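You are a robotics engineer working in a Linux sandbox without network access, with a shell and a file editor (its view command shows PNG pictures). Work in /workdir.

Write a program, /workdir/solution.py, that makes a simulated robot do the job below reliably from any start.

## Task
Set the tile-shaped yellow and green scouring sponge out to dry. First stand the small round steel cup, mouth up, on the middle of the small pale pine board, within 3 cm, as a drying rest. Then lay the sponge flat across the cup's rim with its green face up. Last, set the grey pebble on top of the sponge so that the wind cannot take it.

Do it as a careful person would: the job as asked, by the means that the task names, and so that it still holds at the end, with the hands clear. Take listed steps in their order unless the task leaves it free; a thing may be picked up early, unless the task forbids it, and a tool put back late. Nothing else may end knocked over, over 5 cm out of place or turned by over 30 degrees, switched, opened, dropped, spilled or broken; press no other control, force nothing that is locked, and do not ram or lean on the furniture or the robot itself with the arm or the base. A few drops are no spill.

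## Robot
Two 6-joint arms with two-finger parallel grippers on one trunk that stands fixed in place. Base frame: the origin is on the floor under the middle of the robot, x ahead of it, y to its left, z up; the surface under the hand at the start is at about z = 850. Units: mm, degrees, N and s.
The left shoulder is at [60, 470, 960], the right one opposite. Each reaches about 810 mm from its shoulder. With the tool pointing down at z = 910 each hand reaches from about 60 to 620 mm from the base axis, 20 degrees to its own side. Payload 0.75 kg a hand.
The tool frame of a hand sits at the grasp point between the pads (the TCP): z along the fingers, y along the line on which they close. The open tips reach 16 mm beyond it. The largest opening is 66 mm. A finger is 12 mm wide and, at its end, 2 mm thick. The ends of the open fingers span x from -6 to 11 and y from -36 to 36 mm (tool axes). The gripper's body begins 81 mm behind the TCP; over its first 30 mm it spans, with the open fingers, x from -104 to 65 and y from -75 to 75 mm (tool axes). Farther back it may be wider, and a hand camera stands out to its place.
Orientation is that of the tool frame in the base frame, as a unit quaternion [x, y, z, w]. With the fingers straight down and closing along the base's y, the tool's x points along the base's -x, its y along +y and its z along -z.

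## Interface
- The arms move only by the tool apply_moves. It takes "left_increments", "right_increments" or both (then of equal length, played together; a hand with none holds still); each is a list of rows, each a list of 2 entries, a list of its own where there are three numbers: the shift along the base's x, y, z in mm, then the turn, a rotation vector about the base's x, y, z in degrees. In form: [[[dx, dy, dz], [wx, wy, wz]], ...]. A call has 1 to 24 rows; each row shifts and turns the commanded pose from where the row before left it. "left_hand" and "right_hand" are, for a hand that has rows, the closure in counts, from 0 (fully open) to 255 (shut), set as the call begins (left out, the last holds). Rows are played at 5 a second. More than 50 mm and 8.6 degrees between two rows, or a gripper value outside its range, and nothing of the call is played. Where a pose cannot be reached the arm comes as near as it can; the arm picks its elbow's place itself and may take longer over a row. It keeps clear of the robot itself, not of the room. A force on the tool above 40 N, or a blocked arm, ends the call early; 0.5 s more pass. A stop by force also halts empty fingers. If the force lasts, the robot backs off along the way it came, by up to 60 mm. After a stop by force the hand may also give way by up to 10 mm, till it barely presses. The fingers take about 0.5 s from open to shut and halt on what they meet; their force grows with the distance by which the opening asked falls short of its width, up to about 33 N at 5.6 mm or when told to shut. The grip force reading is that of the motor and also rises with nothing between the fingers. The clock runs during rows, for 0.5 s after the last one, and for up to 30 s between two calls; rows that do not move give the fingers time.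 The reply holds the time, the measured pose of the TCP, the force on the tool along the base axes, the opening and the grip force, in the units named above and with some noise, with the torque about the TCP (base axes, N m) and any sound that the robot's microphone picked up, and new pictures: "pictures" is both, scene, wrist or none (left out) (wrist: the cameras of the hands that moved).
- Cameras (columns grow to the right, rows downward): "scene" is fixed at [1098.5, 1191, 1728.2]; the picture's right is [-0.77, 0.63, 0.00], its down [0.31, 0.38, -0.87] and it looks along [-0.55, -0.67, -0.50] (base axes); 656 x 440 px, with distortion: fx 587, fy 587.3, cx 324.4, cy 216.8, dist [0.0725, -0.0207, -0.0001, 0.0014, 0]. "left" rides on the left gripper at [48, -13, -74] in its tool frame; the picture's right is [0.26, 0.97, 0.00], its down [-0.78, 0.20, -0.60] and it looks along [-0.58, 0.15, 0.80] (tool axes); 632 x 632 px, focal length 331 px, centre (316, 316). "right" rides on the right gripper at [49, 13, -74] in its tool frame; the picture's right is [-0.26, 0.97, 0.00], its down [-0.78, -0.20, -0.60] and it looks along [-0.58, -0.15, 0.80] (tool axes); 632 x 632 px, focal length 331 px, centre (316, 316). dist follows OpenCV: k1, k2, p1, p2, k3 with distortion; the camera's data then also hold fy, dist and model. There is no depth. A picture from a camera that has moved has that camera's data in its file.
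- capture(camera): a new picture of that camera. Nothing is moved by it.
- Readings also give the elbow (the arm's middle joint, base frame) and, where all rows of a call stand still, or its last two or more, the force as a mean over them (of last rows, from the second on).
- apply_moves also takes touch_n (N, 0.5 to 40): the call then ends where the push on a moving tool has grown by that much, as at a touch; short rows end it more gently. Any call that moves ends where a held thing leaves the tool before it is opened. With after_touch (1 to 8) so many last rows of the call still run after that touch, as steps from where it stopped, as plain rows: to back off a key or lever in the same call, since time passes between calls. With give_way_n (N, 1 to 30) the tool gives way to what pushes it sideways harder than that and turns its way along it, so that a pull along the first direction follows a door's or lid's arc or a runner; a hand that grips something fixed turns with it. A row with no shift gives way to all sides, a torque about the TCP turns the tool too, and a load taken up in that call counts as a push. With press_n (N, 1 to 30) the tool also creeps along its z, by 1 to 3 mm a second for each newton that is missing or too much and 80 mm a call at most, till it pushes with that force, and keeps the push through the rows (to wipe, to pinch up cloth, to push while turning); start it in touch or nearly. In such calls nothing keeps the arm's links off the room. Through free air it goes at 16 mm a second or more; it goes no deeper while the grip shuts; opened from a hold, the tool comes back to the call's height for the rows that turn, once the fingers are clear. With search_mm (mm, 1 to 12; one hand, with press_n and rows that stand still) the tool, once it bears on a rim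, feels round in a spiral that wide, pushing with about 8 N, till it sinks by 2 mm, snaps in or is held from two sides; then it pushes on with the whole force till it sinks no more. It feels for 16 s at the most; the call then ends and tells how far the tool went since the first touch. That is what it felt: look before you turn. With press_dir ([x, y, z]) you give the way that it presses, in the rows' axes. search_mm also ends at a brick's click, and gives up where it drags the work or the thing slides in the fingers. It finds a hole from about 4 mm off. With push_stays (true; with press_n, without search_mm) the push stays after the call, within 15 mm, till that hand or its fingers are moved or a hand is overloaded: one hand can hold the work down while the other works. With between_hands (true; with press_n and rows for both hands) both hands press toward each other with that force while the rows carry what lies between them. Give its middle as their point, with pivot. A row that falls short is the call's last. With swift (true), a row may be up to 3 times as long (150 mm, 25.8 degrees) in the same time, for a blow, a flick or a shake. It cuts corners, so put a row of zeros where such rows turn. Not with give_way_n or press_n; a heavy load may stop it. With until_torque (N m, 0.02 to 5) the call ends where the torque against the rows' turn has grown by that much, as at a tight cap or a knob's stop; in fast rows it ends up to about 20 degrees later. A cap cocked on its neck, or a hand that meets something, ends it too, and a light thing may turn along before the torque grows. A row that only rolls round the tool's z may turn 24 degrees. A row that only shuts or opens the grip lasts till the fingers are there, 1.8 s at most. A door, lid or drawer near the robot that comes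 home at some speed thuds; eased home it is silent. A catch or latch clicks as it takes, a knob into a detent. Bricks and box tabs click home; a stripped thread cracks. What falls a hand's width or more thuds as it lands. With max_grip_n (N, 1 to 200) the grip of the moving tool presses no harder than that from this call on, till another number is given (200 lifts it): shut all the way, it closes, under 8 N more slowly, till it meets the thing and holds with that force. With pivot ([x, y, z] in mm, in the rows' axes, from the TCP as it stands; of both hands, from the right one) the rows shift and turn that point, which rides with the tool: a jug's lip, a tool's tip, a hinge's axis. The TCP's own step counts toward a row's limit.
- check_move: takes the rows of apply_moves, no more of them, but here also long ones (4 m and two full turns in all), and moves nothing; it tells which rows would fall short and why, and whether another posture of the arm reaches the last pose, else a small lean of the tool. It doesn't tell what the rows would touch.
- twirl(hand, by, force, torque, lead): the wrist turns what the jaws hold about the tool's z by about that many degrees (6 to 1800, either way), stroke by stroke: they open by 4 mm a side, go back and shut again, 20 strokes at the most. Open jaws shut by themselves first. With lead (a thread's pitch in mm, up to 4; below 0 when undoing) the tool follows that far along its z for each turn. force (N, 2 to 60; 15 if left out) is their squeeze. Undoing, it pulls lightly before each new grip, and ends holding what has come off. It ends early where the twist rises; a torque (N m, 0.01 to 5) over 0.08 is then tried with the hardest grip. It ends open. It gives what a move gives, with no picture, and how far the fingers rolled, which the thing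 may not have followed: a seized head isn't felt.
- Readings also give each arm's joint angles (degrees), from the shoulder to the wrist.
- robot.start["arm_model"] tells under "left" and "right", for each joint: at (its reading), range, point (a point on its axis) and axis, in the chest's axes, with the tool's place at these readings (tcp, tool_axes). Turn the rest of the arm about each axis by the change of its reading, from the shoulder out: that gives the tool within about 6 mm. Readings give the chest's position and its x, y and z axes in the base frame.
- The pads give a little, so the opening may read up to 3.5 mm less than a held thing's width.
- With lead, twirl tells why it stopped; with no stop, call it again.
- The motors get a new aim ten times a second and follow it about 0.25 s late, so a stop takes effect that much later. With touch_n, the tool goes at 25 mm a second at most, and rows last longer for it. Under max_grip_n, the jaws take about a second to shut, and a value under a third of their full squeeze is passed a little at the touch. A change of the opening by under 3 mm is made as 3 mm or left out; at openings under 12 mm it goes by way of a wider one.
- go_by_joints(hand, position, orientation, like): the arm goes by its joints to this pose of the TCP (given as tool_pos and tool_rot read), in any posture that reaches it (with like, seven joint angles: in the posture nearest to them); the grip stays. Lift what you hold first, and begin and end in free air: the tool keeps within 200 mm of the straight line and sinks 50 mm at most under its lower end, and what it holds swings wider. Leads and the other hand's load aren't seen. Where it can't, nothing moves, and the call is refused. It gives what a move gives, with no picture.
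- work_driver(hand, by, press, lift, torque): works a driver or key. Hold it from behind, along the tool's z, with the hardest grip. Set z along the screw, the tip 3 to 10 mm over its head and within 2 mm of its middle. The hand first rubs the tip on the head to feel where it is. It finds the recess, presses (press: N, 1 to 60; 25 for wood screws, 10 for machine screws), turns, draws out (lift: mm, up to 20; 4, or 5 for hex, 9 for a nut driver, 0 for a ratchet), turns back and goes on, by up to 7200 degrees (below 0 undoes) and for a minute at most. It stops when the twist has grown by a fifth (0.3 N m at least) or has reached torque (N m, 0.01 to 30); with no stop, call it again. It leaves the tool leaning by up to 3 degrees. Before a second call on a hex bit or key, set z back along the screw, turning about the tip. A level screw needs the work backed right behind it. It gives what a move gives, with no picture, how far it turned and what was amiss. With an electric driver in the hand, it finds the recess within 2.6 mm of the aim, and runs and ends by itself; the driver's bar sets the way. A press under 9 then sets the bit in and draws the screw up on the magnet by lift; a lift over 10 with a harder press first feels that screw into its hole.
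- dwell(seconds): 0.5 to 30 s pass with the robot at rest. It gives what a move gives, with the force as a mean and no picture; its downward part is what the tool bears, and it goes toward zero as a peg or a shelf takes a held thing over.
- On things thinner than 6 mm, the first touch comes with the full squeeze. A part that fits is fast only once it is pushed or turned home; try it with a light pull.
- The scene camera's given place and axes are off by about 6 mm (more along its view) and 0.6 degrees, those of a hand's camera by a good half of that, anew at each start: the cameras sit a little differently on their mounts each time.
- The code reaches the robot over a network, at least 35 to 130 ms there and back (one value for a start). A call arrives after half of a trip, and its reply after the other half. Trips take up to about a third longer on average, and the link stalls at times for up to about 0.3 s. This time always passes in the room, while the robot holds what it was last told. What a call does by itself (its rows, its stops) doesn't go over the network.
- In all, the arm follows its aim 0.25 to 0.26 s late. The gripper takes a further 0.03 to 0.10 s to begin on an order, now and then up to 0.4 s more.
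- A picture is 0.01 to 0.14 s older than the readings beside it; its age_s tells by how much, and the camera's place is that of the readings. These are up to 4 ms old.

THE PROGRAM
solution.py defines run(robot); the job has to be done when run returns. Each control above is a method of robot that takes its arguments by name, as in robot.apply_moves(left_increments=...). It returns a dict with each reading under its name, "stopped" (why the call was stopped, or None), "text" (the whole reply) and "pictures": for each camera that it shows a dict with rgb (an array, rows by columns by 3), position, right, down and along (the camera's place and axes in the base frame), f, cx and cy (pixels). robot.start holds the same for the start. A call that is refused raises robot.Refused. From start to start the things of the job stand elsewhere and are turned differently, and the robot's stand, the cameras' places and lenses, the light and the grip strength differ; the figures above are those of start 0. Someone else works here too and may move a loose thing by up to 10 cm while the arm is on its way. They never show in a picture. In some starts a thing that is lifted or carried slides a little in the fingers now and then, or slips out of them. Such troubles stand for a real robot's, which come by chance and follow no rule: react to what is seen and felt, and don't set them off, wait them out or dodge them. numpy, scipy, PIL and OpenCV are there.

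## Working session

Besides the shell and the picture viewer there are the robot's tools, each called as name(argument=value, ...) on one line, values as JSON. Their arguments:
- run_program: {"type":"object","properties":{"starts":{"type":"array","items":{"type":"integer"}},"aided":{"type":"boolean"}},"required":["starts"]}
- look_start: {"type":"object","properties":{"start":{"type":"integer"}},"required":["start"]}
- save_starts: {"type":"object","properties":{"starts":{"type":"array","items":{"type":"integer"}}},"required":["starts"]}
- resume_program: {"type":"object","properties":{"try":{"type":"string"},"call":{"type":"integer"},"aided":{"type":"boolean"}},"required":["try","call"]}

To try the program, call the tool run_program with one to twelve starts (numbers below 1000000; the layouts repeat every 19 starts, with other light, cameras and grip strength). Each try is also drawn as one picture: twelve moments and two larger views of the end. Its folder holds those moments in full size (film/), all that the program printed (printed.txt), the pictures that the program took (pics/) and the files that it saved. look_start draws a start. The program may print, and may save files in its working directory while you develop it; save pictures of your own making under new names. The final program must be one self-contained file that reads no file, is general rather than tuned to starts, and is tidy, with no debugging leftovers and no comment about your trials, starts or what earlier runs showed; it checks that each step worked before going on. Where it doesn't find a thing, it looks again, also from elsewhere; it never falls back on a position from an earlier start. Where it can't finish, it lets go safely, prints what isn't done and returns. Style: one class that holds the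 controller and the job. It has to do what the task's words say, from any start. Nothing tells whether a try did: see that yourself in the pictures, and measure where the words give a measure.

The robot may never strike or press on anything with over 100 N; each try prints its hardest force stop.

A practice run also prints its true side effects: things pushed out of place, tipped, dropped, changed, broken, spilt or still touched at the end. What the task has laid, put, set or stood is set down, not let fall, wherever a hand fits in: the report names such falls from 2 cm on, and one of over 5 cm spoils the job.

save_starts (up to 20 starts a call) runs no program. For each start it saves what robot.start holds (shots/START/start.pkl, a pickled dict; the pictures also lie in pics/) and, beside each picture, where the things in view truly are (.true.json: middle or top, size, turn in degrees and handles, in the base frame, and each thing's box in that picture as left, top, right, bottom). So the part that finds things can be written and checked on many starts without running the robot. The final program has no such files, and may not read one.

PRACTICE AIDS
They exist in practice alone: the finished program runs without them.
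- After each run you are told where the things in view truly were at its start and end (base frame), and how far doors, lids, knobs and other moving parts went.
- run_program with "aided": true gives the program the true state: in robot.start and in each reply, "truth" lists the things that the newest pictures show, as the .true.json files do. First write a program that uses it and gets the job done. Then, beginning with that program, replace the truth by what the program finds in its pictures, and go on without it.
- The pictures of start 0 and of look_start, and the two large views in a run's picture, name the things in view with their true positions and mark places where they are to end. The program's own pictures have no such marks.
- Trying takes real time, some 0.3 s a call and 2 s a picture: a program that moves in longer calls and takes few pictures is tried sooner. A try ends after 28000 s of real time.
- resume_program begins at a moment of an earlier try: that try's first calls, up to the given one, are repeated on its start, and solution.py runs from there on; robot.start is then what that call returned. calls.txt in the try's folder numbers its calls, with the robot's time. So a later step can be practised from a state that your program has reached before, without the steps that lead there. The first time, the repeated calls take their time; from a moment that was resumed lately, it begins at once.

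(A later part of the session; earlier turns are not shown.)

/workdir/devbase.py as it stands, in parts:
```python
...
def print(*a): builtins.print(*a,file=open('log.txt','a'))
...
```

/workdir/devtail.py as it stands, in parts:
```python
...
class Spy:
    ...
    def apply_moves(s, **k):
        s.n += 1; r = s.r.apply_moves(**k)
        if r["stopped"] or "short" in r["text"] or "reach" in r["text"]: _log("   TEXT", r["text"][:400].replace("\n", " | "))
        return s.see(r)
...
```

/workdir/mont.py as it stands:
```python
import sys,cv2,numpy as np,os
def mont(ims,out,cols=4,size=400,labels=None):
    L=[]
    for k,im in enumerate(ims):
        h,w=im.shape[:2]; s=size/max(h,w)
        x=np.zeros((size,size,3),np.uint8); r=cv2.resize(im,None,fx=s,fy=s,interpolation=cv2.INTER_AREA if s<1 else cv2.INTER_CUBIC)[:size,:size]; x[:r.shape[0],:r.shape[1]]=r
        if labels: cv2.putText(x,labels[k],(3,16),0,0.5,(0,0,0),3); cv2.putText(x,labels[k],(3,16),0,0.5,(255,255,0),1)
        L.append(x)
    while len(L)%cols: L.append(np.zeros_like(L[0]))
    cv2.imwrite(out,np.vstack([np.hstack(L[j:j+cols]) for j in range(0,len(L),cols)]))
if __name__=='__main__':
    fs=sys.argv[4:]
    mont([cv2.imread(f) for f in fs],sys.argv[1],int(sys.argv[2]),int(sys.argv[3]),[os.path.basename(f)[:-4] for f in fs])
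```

View /workdir/pics/a.png

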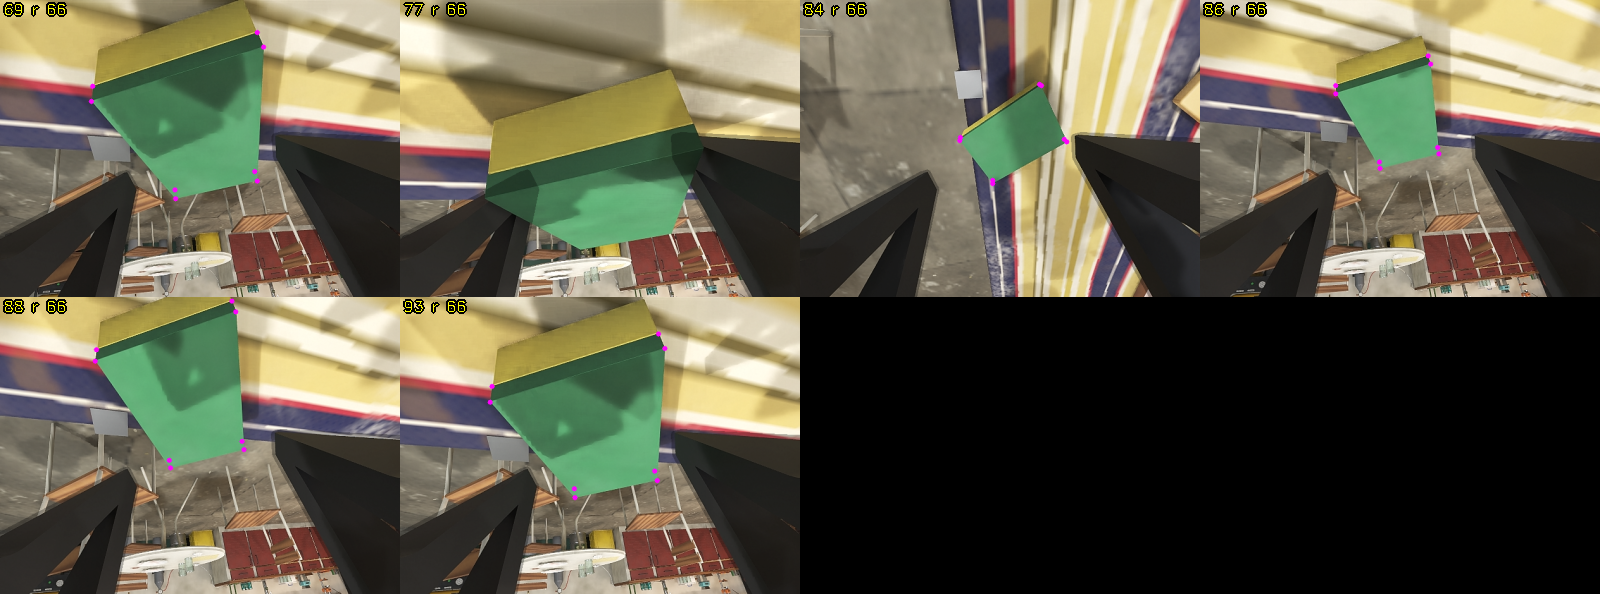

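resume_program(try="005_start4", call=74, aided=true)

```text
start 4: the program ran to its end; ended at 111 s after 11 calls; force stops 0; side effects: table sponge is still touched; picture: runs/006_start4/film.png
truly, at the start (base frame, mm): pastry ring middle [554.0, 212.0, 865.0], turned 36.0 degrees; pine board middle [465.0, -19.0, 857.0], turned -122.0 degrees; scouring sponge middle [549.0, -333.0, 865.0]; cloth weight middle [439.0, 213.0, 867.0], turned -158.0 degrees
truly, at the end (base frame, mm): pastry ring middle [470.0, -14.0, 880.0], turned 14.0 degrees; pine board middle [465.0, -19.0, 857.0], turned -122.0 degrees; scouring sponge middle [547.0, -337.0, 915.0]; cloth weight middle [439.0, 213.0, 867.0], turned -158.0 degrees
62 94.6 [540.6, -322.7, 872.2] w 62.0 F 0.2 None chest axes: [[1.0, 0.0, 0.0], [0.0, 1.0, 0.0], [0.0, 0.0, 1.0]]
58 95.9 [540.2, -323.1, 872.2] w 58.2 F 0.6 None chest axes: [[1.0, 0.0, 0.0], [0.0, 1.0, 0.0], [0.0, 0.0, 1.0]]
54 97.8 [539.6, -323.1, 871.7] w 54.5 F 1.4 None chest axes: [[1.0, 0.0, 0.0], [0.0, 1.0, 0.0], [0.0, 0.0, 1.0]]
50 99.2 [539.6, -323.2, 871.7] w 51.1 F 2.8 None chest axes: [[1.0, 0.0, 0.0], [0.0, 1.0, 0.0], [0.0, 0.0, 1.0]]
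46 100.8 [540.1, -323.1, 871.5] w 48.2 F 2.9 stopped in row 1 (right hand): the held thing left the tool; the commanded pose is now the measured one stopped in row 1 (right hand): the held thing left the tool; the commanded pose is now the measured one
42 102.1 [539.9, -323.5, 871.8] w 44.5 F 4.2 stopped in row 2 (right hand): the held thing left the tool; the commanded pose is now the measured one stopped in row 2 (right hand): the held thing left the tool; the commanded pose is now the measured one
38 103.3 [539.5, -323.9, 871.9] w 40.9 F 5.3 stopped in row 2 (right hand): the held thing left the tool; the commanded pose is now the measured one stopped in row 2 (right hand): the held thing left the tool; the commanded pose is now the measured one
34 104.8 [539.7, -324.1, 872.1] w 33.8 F 7.6 stopped in row 2 (right hand): the held thing left the tool; the commanded pose is now the measured one stopped in row 2 (right hand): the held thing left the tool; the commanded pose is now the measured one
30 106.2 [539.9, -324.4, 872.3] w 30.0 F 9.1 stopped in row 3 (right hand): the held thing left the tool; the commanded pose is now the measured one stopped in row 3 (right hand): the held thing left the tool; the commanded pose is now the measured one
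up 108.4 [538.9, -325.1, 921.3] w 29.8 F 9.2 None chest axes: [[1.0, 0.0, 0.0], [0.0, 1.0, 0.0], [0.0, 0.0, 1.0]]
wait 110.6 [539.2, -324.8, 922.6] w 29.8 F 8.0 None chest axes: [[1.0, 0.0, 0.0], [0.0, 1.0, 0.0], [0.0, 0.0, 1.0]]
```

```bash
cd /workdir && ls runs/006_start4/pics | tail -8; python show.py 005_start0 20 141 320; grep -v "^      #" runs/005_start0/log.txt | cut -c1-200 | sed -n 9,50p
```

```text
103_right.json
103_right.png
104_right.json
104_right.png
104_scene.json
104_scene.png
#20 lowered, met False, over goal [-0.3  1.4 -0.4]
#21 follow cup [558.9 280.2 883.4] sc 0.81 slant 0.7 yaw 180 -true [1.9 1.2 2.9]
#26 lowered, met False, over goal [ 0.1  0.3 -0.6]
#27 fingers left 9.0 F 22.7
   true {'cup': array([558. , 281. , 880.5]), 'sponge': array([ 528., -211.,  880.]), 'pebble': array([379. , 233. , 867.5])} [0, None, 0] tcp [567.8 313.1 875.7]
#37 lowered, met True, over goal [ 2.2  0.5 11.9]
   true {'cup': array([539. ,  28. , 901.5]), 'sponge': array([ 528., -211.,  880.]), 'pebble': array([379. , 233. , 867.5])} [11, None, 0] tcp [558.3  52.1 900.4]
#39 fingers left 29.8 F 0.1
   true {'cup': array([540. ,  28. , 895.5]), 'sponge': array([ 528., -211.,  880.]), 'pebble': array([379. , 233. , 867.5])} [0, None, 0] tcp [557.5  52.3 900. ]
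#43 fingers left 65.8 F 0.0
   true {'cup': array([540. ,  28. , 895.5]), 'sponge': array([ 528., -211.,  880.]), 'pebble': array([379. , 233. , 867.5])} [0, None, 0] tcp [556.7  49.3 962.5]
#47 search cup [539.4  22.4 894.6] sc 0.99 slant 3.5 yaw 0 -true [-0.6 -5.6 -0.9]
#50 survey board [535.8  26.1 865. ] {'sponge': array([ 524.6, -185.8,  880. ]), 'pebble': array([378.3, 255.6, 867.5]), 'cup': array([534.5,  28.4, 891. ])} shift [-13.2   9.1   0. ]
#50 t=63.4 PLAN {'cost': 2.9, 'kind': 'sponge', 'hand': 'right', 'tilt': 35, 'side': 0, 'take': 85.4, 'put': 46.4, 'spot': None}
#53 search sponge [ 522.1 -211.3  876.3] sc 1.00 slant 4.9 yaw 87 -true [-5.9 -0.3 -3.7]
#53 t=69.8 PLAN {'cost': 3.3, 'kind': 'sponge', 'hand': 'right', 'tilt': 35, 'side': 0, 'take': 87.4, 'put': 46.4, 'spot': None}
#55 follow sponge [ 534.7 -211.6  883.7] sc 1.00 slant 1.8 yaw 88 -true [ 6.7 -0.6  3.7]
#57 follow sponge [ 532.9 -212.4  885.9] sc 1.00 slant 0.1 yaw 87 -true [ 4.9 -1.4  5.9]
#61 lowered, met False, over goal [-0.4  0.5 -0.3]
#62 follow sponge [ 533.4 -212.3  886. ] sc 1.00 slant 0.3 yaw 87 -true [ 5.4 -1.3  6. ]
#67 lowered, met False, over goal [ 0.2 -0.5 -1.3]
#68 fingers right 45.0 F 4.2
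   true {'cup': array([540. ,  28. , 895.5]), 'sponge': array([ 528.2, -210.2,  873.2]), 'pebble': array([379. , 233. , 867.5])} [0, None, 0] tcp [ 532.8 -231.   877.9]
#78 search cup NONE
#80 follow cup NONE
#80 search cup NONE
#86 lowered, met True, over goal [-1.5  0.3  3.3]
   true {'cup': array([540. ,  28. , 895.5]), 'sponge': array([527.5,  35.2, 918. ]), 'pebble': array([379. , 233. , 867.5])} [0, None, 0] tcp [520.1  15.2 916.2]
#88 fingers right 66.0 F 0.1
   true {'cup': array([540. ,  28. , 895.5]), 'sponge': array([527.5,  35. , 925.8]), 'pebble': array([379. , 233. , 867.5])} [0, None, 0] tcp [520.3  15.2 918.2]
#94 search sponge [532.9  28.1 925.3] sc 1.00 slant 0.7 yaw 46 -true [ 5.4 -6.9 -0.5]
#97 survey board [535.8  26.1 865. ] {'pebble': array([379.8, 257.1, 867.5]), 'cup': array([534.5,  28.4, 891. ]), 'sponge': array([534. ,  28.9, 926.3])} shift [-13.2   9.1   0. ]
#97 t=118.3 PLAN {'cost': 7.0, 'kind': 'pebble', 'hand': 'left', 'tilt': 30, 'side': 0, 'take': 260.0, 'put': -42.9, 'spot': None}
#100 search pebble [370.1 232.3 867.6] sc 0.97 slant 0.1 yaw 86 -true [-8.9 -0.7  0.1]
#100 t=123.2 PLAN {'cost': 6.1, 'kind': 'pebble', 'hand': 'left', 'tilt': 30, 'side': 0, 'take': 266.4, 'put': -42.9, 'spot': None}
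#102 follow pebble [380.2 232.  870.3] sc 0.89 slant 0.3 yaw 80 -true [ 1.2 -1.   2.8]
#104 follow pebble [380.  233.5 871. ] sc 0.90 slant 0.1 yaw 80 -true [1.  0.5 3.5]
#108 lowered, met False, over goal [ 0.1  0.8 -1.7]
#109 follow pebble [380.7 234.7 872.1] sc 0.88 slant 0.3 yaw 81 -true [1.7 1.7 4.6]
#114 lowered, met False, over goal [-0.4 -0.3  0.6]
#115 fingers left 48.5 F 22.8
   true {'cup': array([540. ,  28. , 895.5]), 'sponge': array([527.5,  35. , 925.8]), 'pebble': array([377. , 234. , 868.5])} [0, None, 0] tcp [380.1 237.4 875.3]
```

View /workdir/pics/a.png

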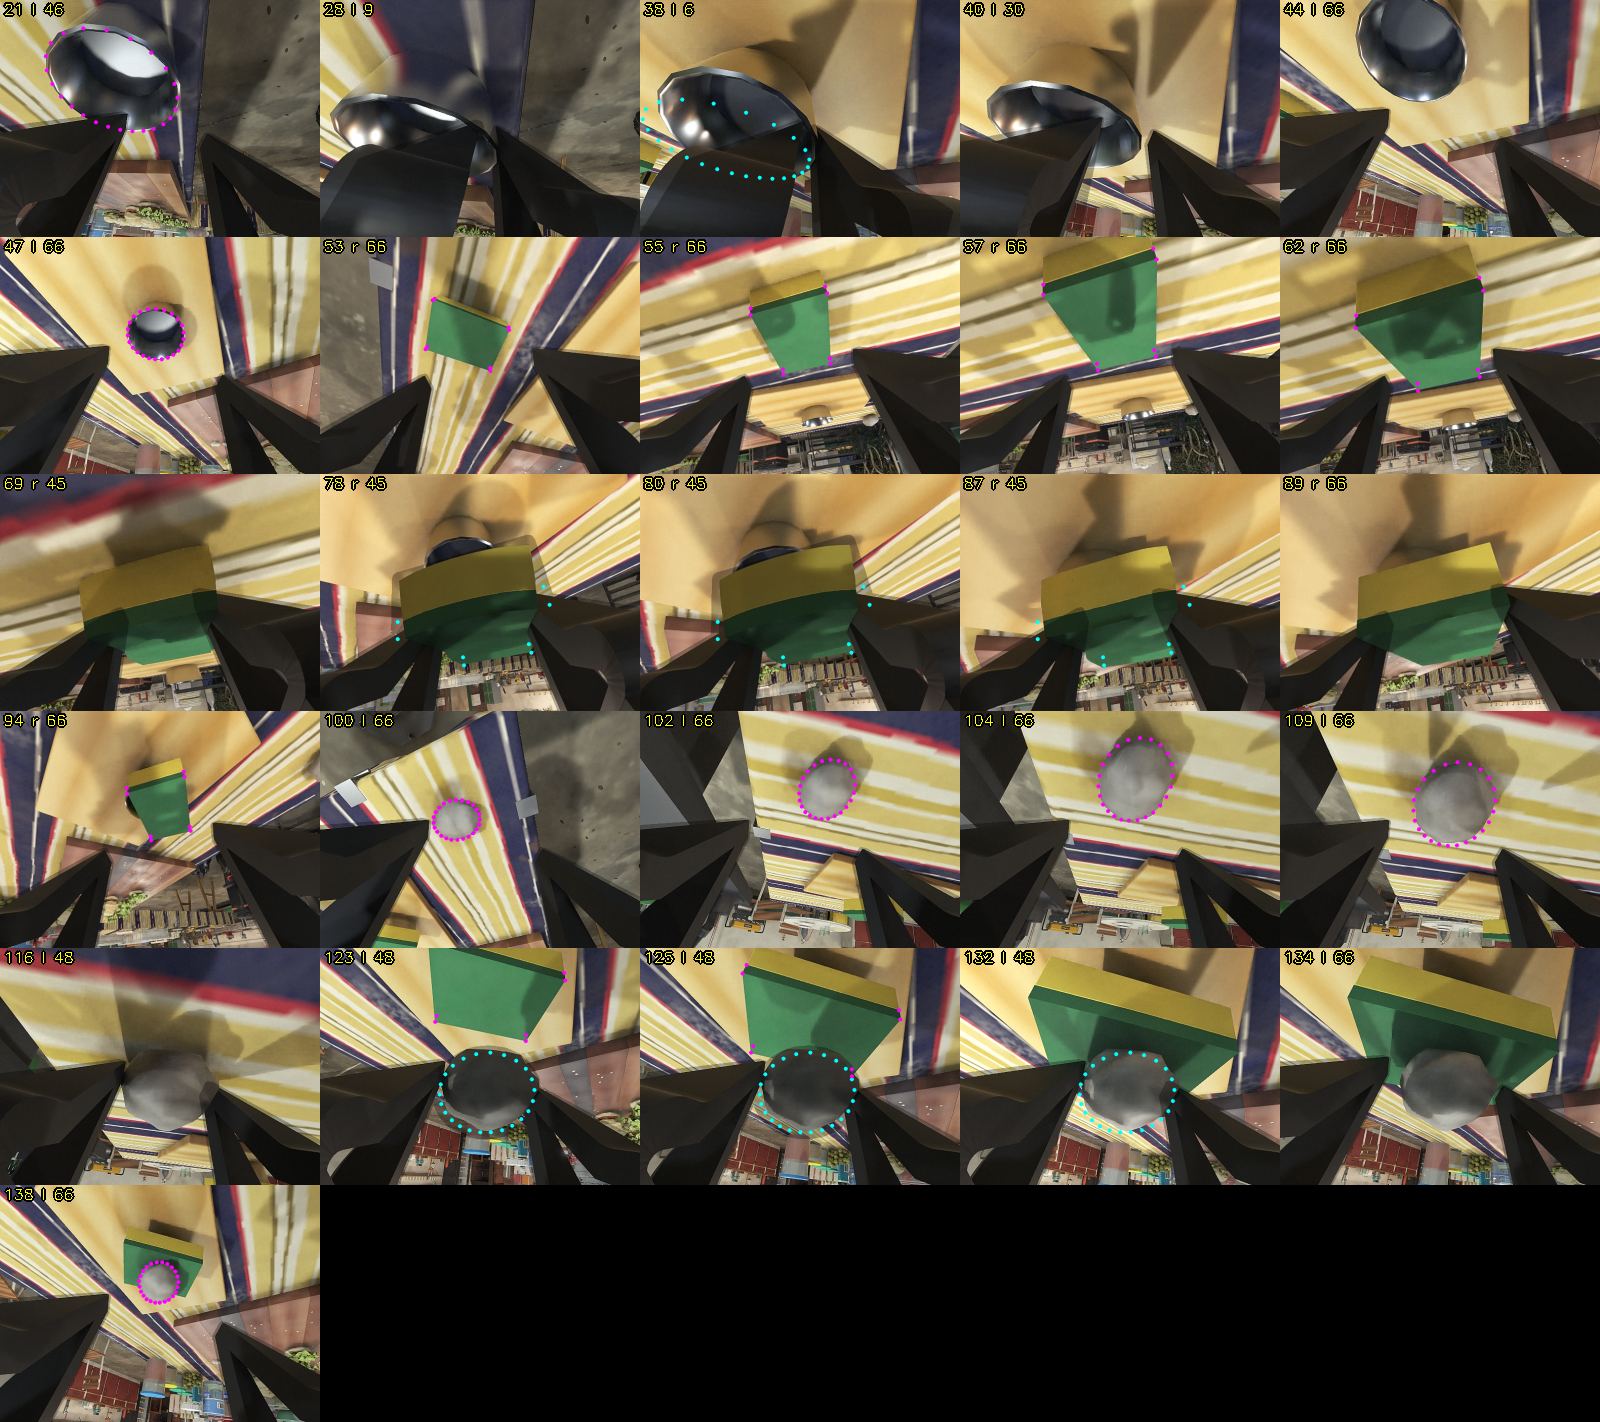

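```bash
cd /workdir && cat > solution.py <<'E'
import numpy as np
def run(robot):
    Z=[[0,0,0],[0,0,0]]
    def go(tag,h='right',**k):
        r=robot.apply_moves(**k); print(tag,r['time'],r[h+'_tool_pos'],'w',r[h+'_grip_width'],'F',r[h+'_grasp_force'],(r['stopped'] or '')[:60]); return r
    for i in range(4):
        go(i,right_increments=[Z]*5,right_hand=255,max_grip_n=5)
    go('up',right_increments=[[[0,0,8],[0,0,0]]]*8,max_grip_n=5)
    go('side',right_increments=[[[0,8,0],[0,0,0]]]*8,pictures='wrist')
    go('side',right_increments=[[[0,-8,0],[0,0,0]]]*8)
    go('wait',right_increments=[Z]*20)
    go('down',right_increments=[[[0,0,-8],[0,0,0]]]*8)
    go('open',right_increments=[Z]*4,right_hand=0,max_grip_n=200)
    for f in (15,25):
        go(f,'left',left_increments=[Z]*7,left_hand=255,max_grip_n=f)
        for i in range(3): go(f,'left',left_increments=[Z]*1)
        go('open','left',left_increments=[Z]*4,left_hand=0,max_grip_n=200)
E
```

```text
(no output)
```

resume_program(try="005_start4", call=74, aided=true)

```text
start 4: the program ran to its end; ended at 131 s after 20 calls; force stops 0; side effects: none; picture: runs/007_start4/film.png
truly, at the start (base frame, mm): pastry ring middle [554.0, 212.0, 865.0], turned 36.0 degrees; pine board middle [465.0, -19.0, 857.0], turned -122.0 degrees; scouring sponge middle [549.0, -333.0, 865.0]; cloth weight middle [439.0, 213.0, 867.0], turned -158.0 degrees
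truly, at the end (base frame, mm): pastry ring middle [470.0, -14.0, 880.0], turned 14.0 degrees; pine board middle [465.0, -19.0, 857.0], turned -122.0 degrees; scouring sponge middle [548.0, -334.0, 865.0]; cloth weight middle [439.0, 213.0, 867.0], turned -158.0 degrees
0 96.2 [540.3, -322.9, 872.3] w 50.6 F 3.2 
1 97.9 [540.3, -322.9, 872.2] w 50.6 F 3.3 
2 99.5 [540.3, -322.9, 872.1] w 50.6 F 2.9 
3 101.1 [540.3, -322.9, 872.0] w 50.6 F 3.5 
up 103.3 [538.4, -324.7, 914.6] w 49.1 F 3.1 
side 105.5 [541.0, -262.2, 932.6] w 49.1 F 3.7 
side 107.8 [539.7, -321.1, 919.1] w 49.1 F 3.5 
wait 112.4 [539.5, -321.9, 919.5] w 49.1 F 4.0 
down 114.7 [540.9, -323.1, 874.5] w 49.1 F 3.1 
open 116.3 [540.5, -323.0, 873.3] w 66.0 F 0.0 
15 120.1 [297.2, 521.1, 1076.7] w 0.0 F 10.0 
15 120.9 [297.3, 521.4, 1076.8] w 0.0 F 10.0 
15 121.8 [297.3, 521.5, 1076.8] w 0.0 F 10.0 
15 122.6 [297.3, 521.5, 1076.9] w 0.0 F 10.2 
open 124.4 [297.3, 521.2, 1077.0] w 66.0 F 0.1 
25 126.9 [297.2, 521.5, 1076.9] w 0.0 F 15.9 
25 127.7 [297.2, 521.5, 1076.9] w 0.0 F 15.5 
25 128.5 [297.2, 521.5, 1076.9] w 0.0 F 15.7 
25 129.4 [297.1, 521.5, 1076.9] w 0.0 F 15.2 
open 131.2 [297.2, 521.9, 1077.1] w 66.0 F 0.1
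```

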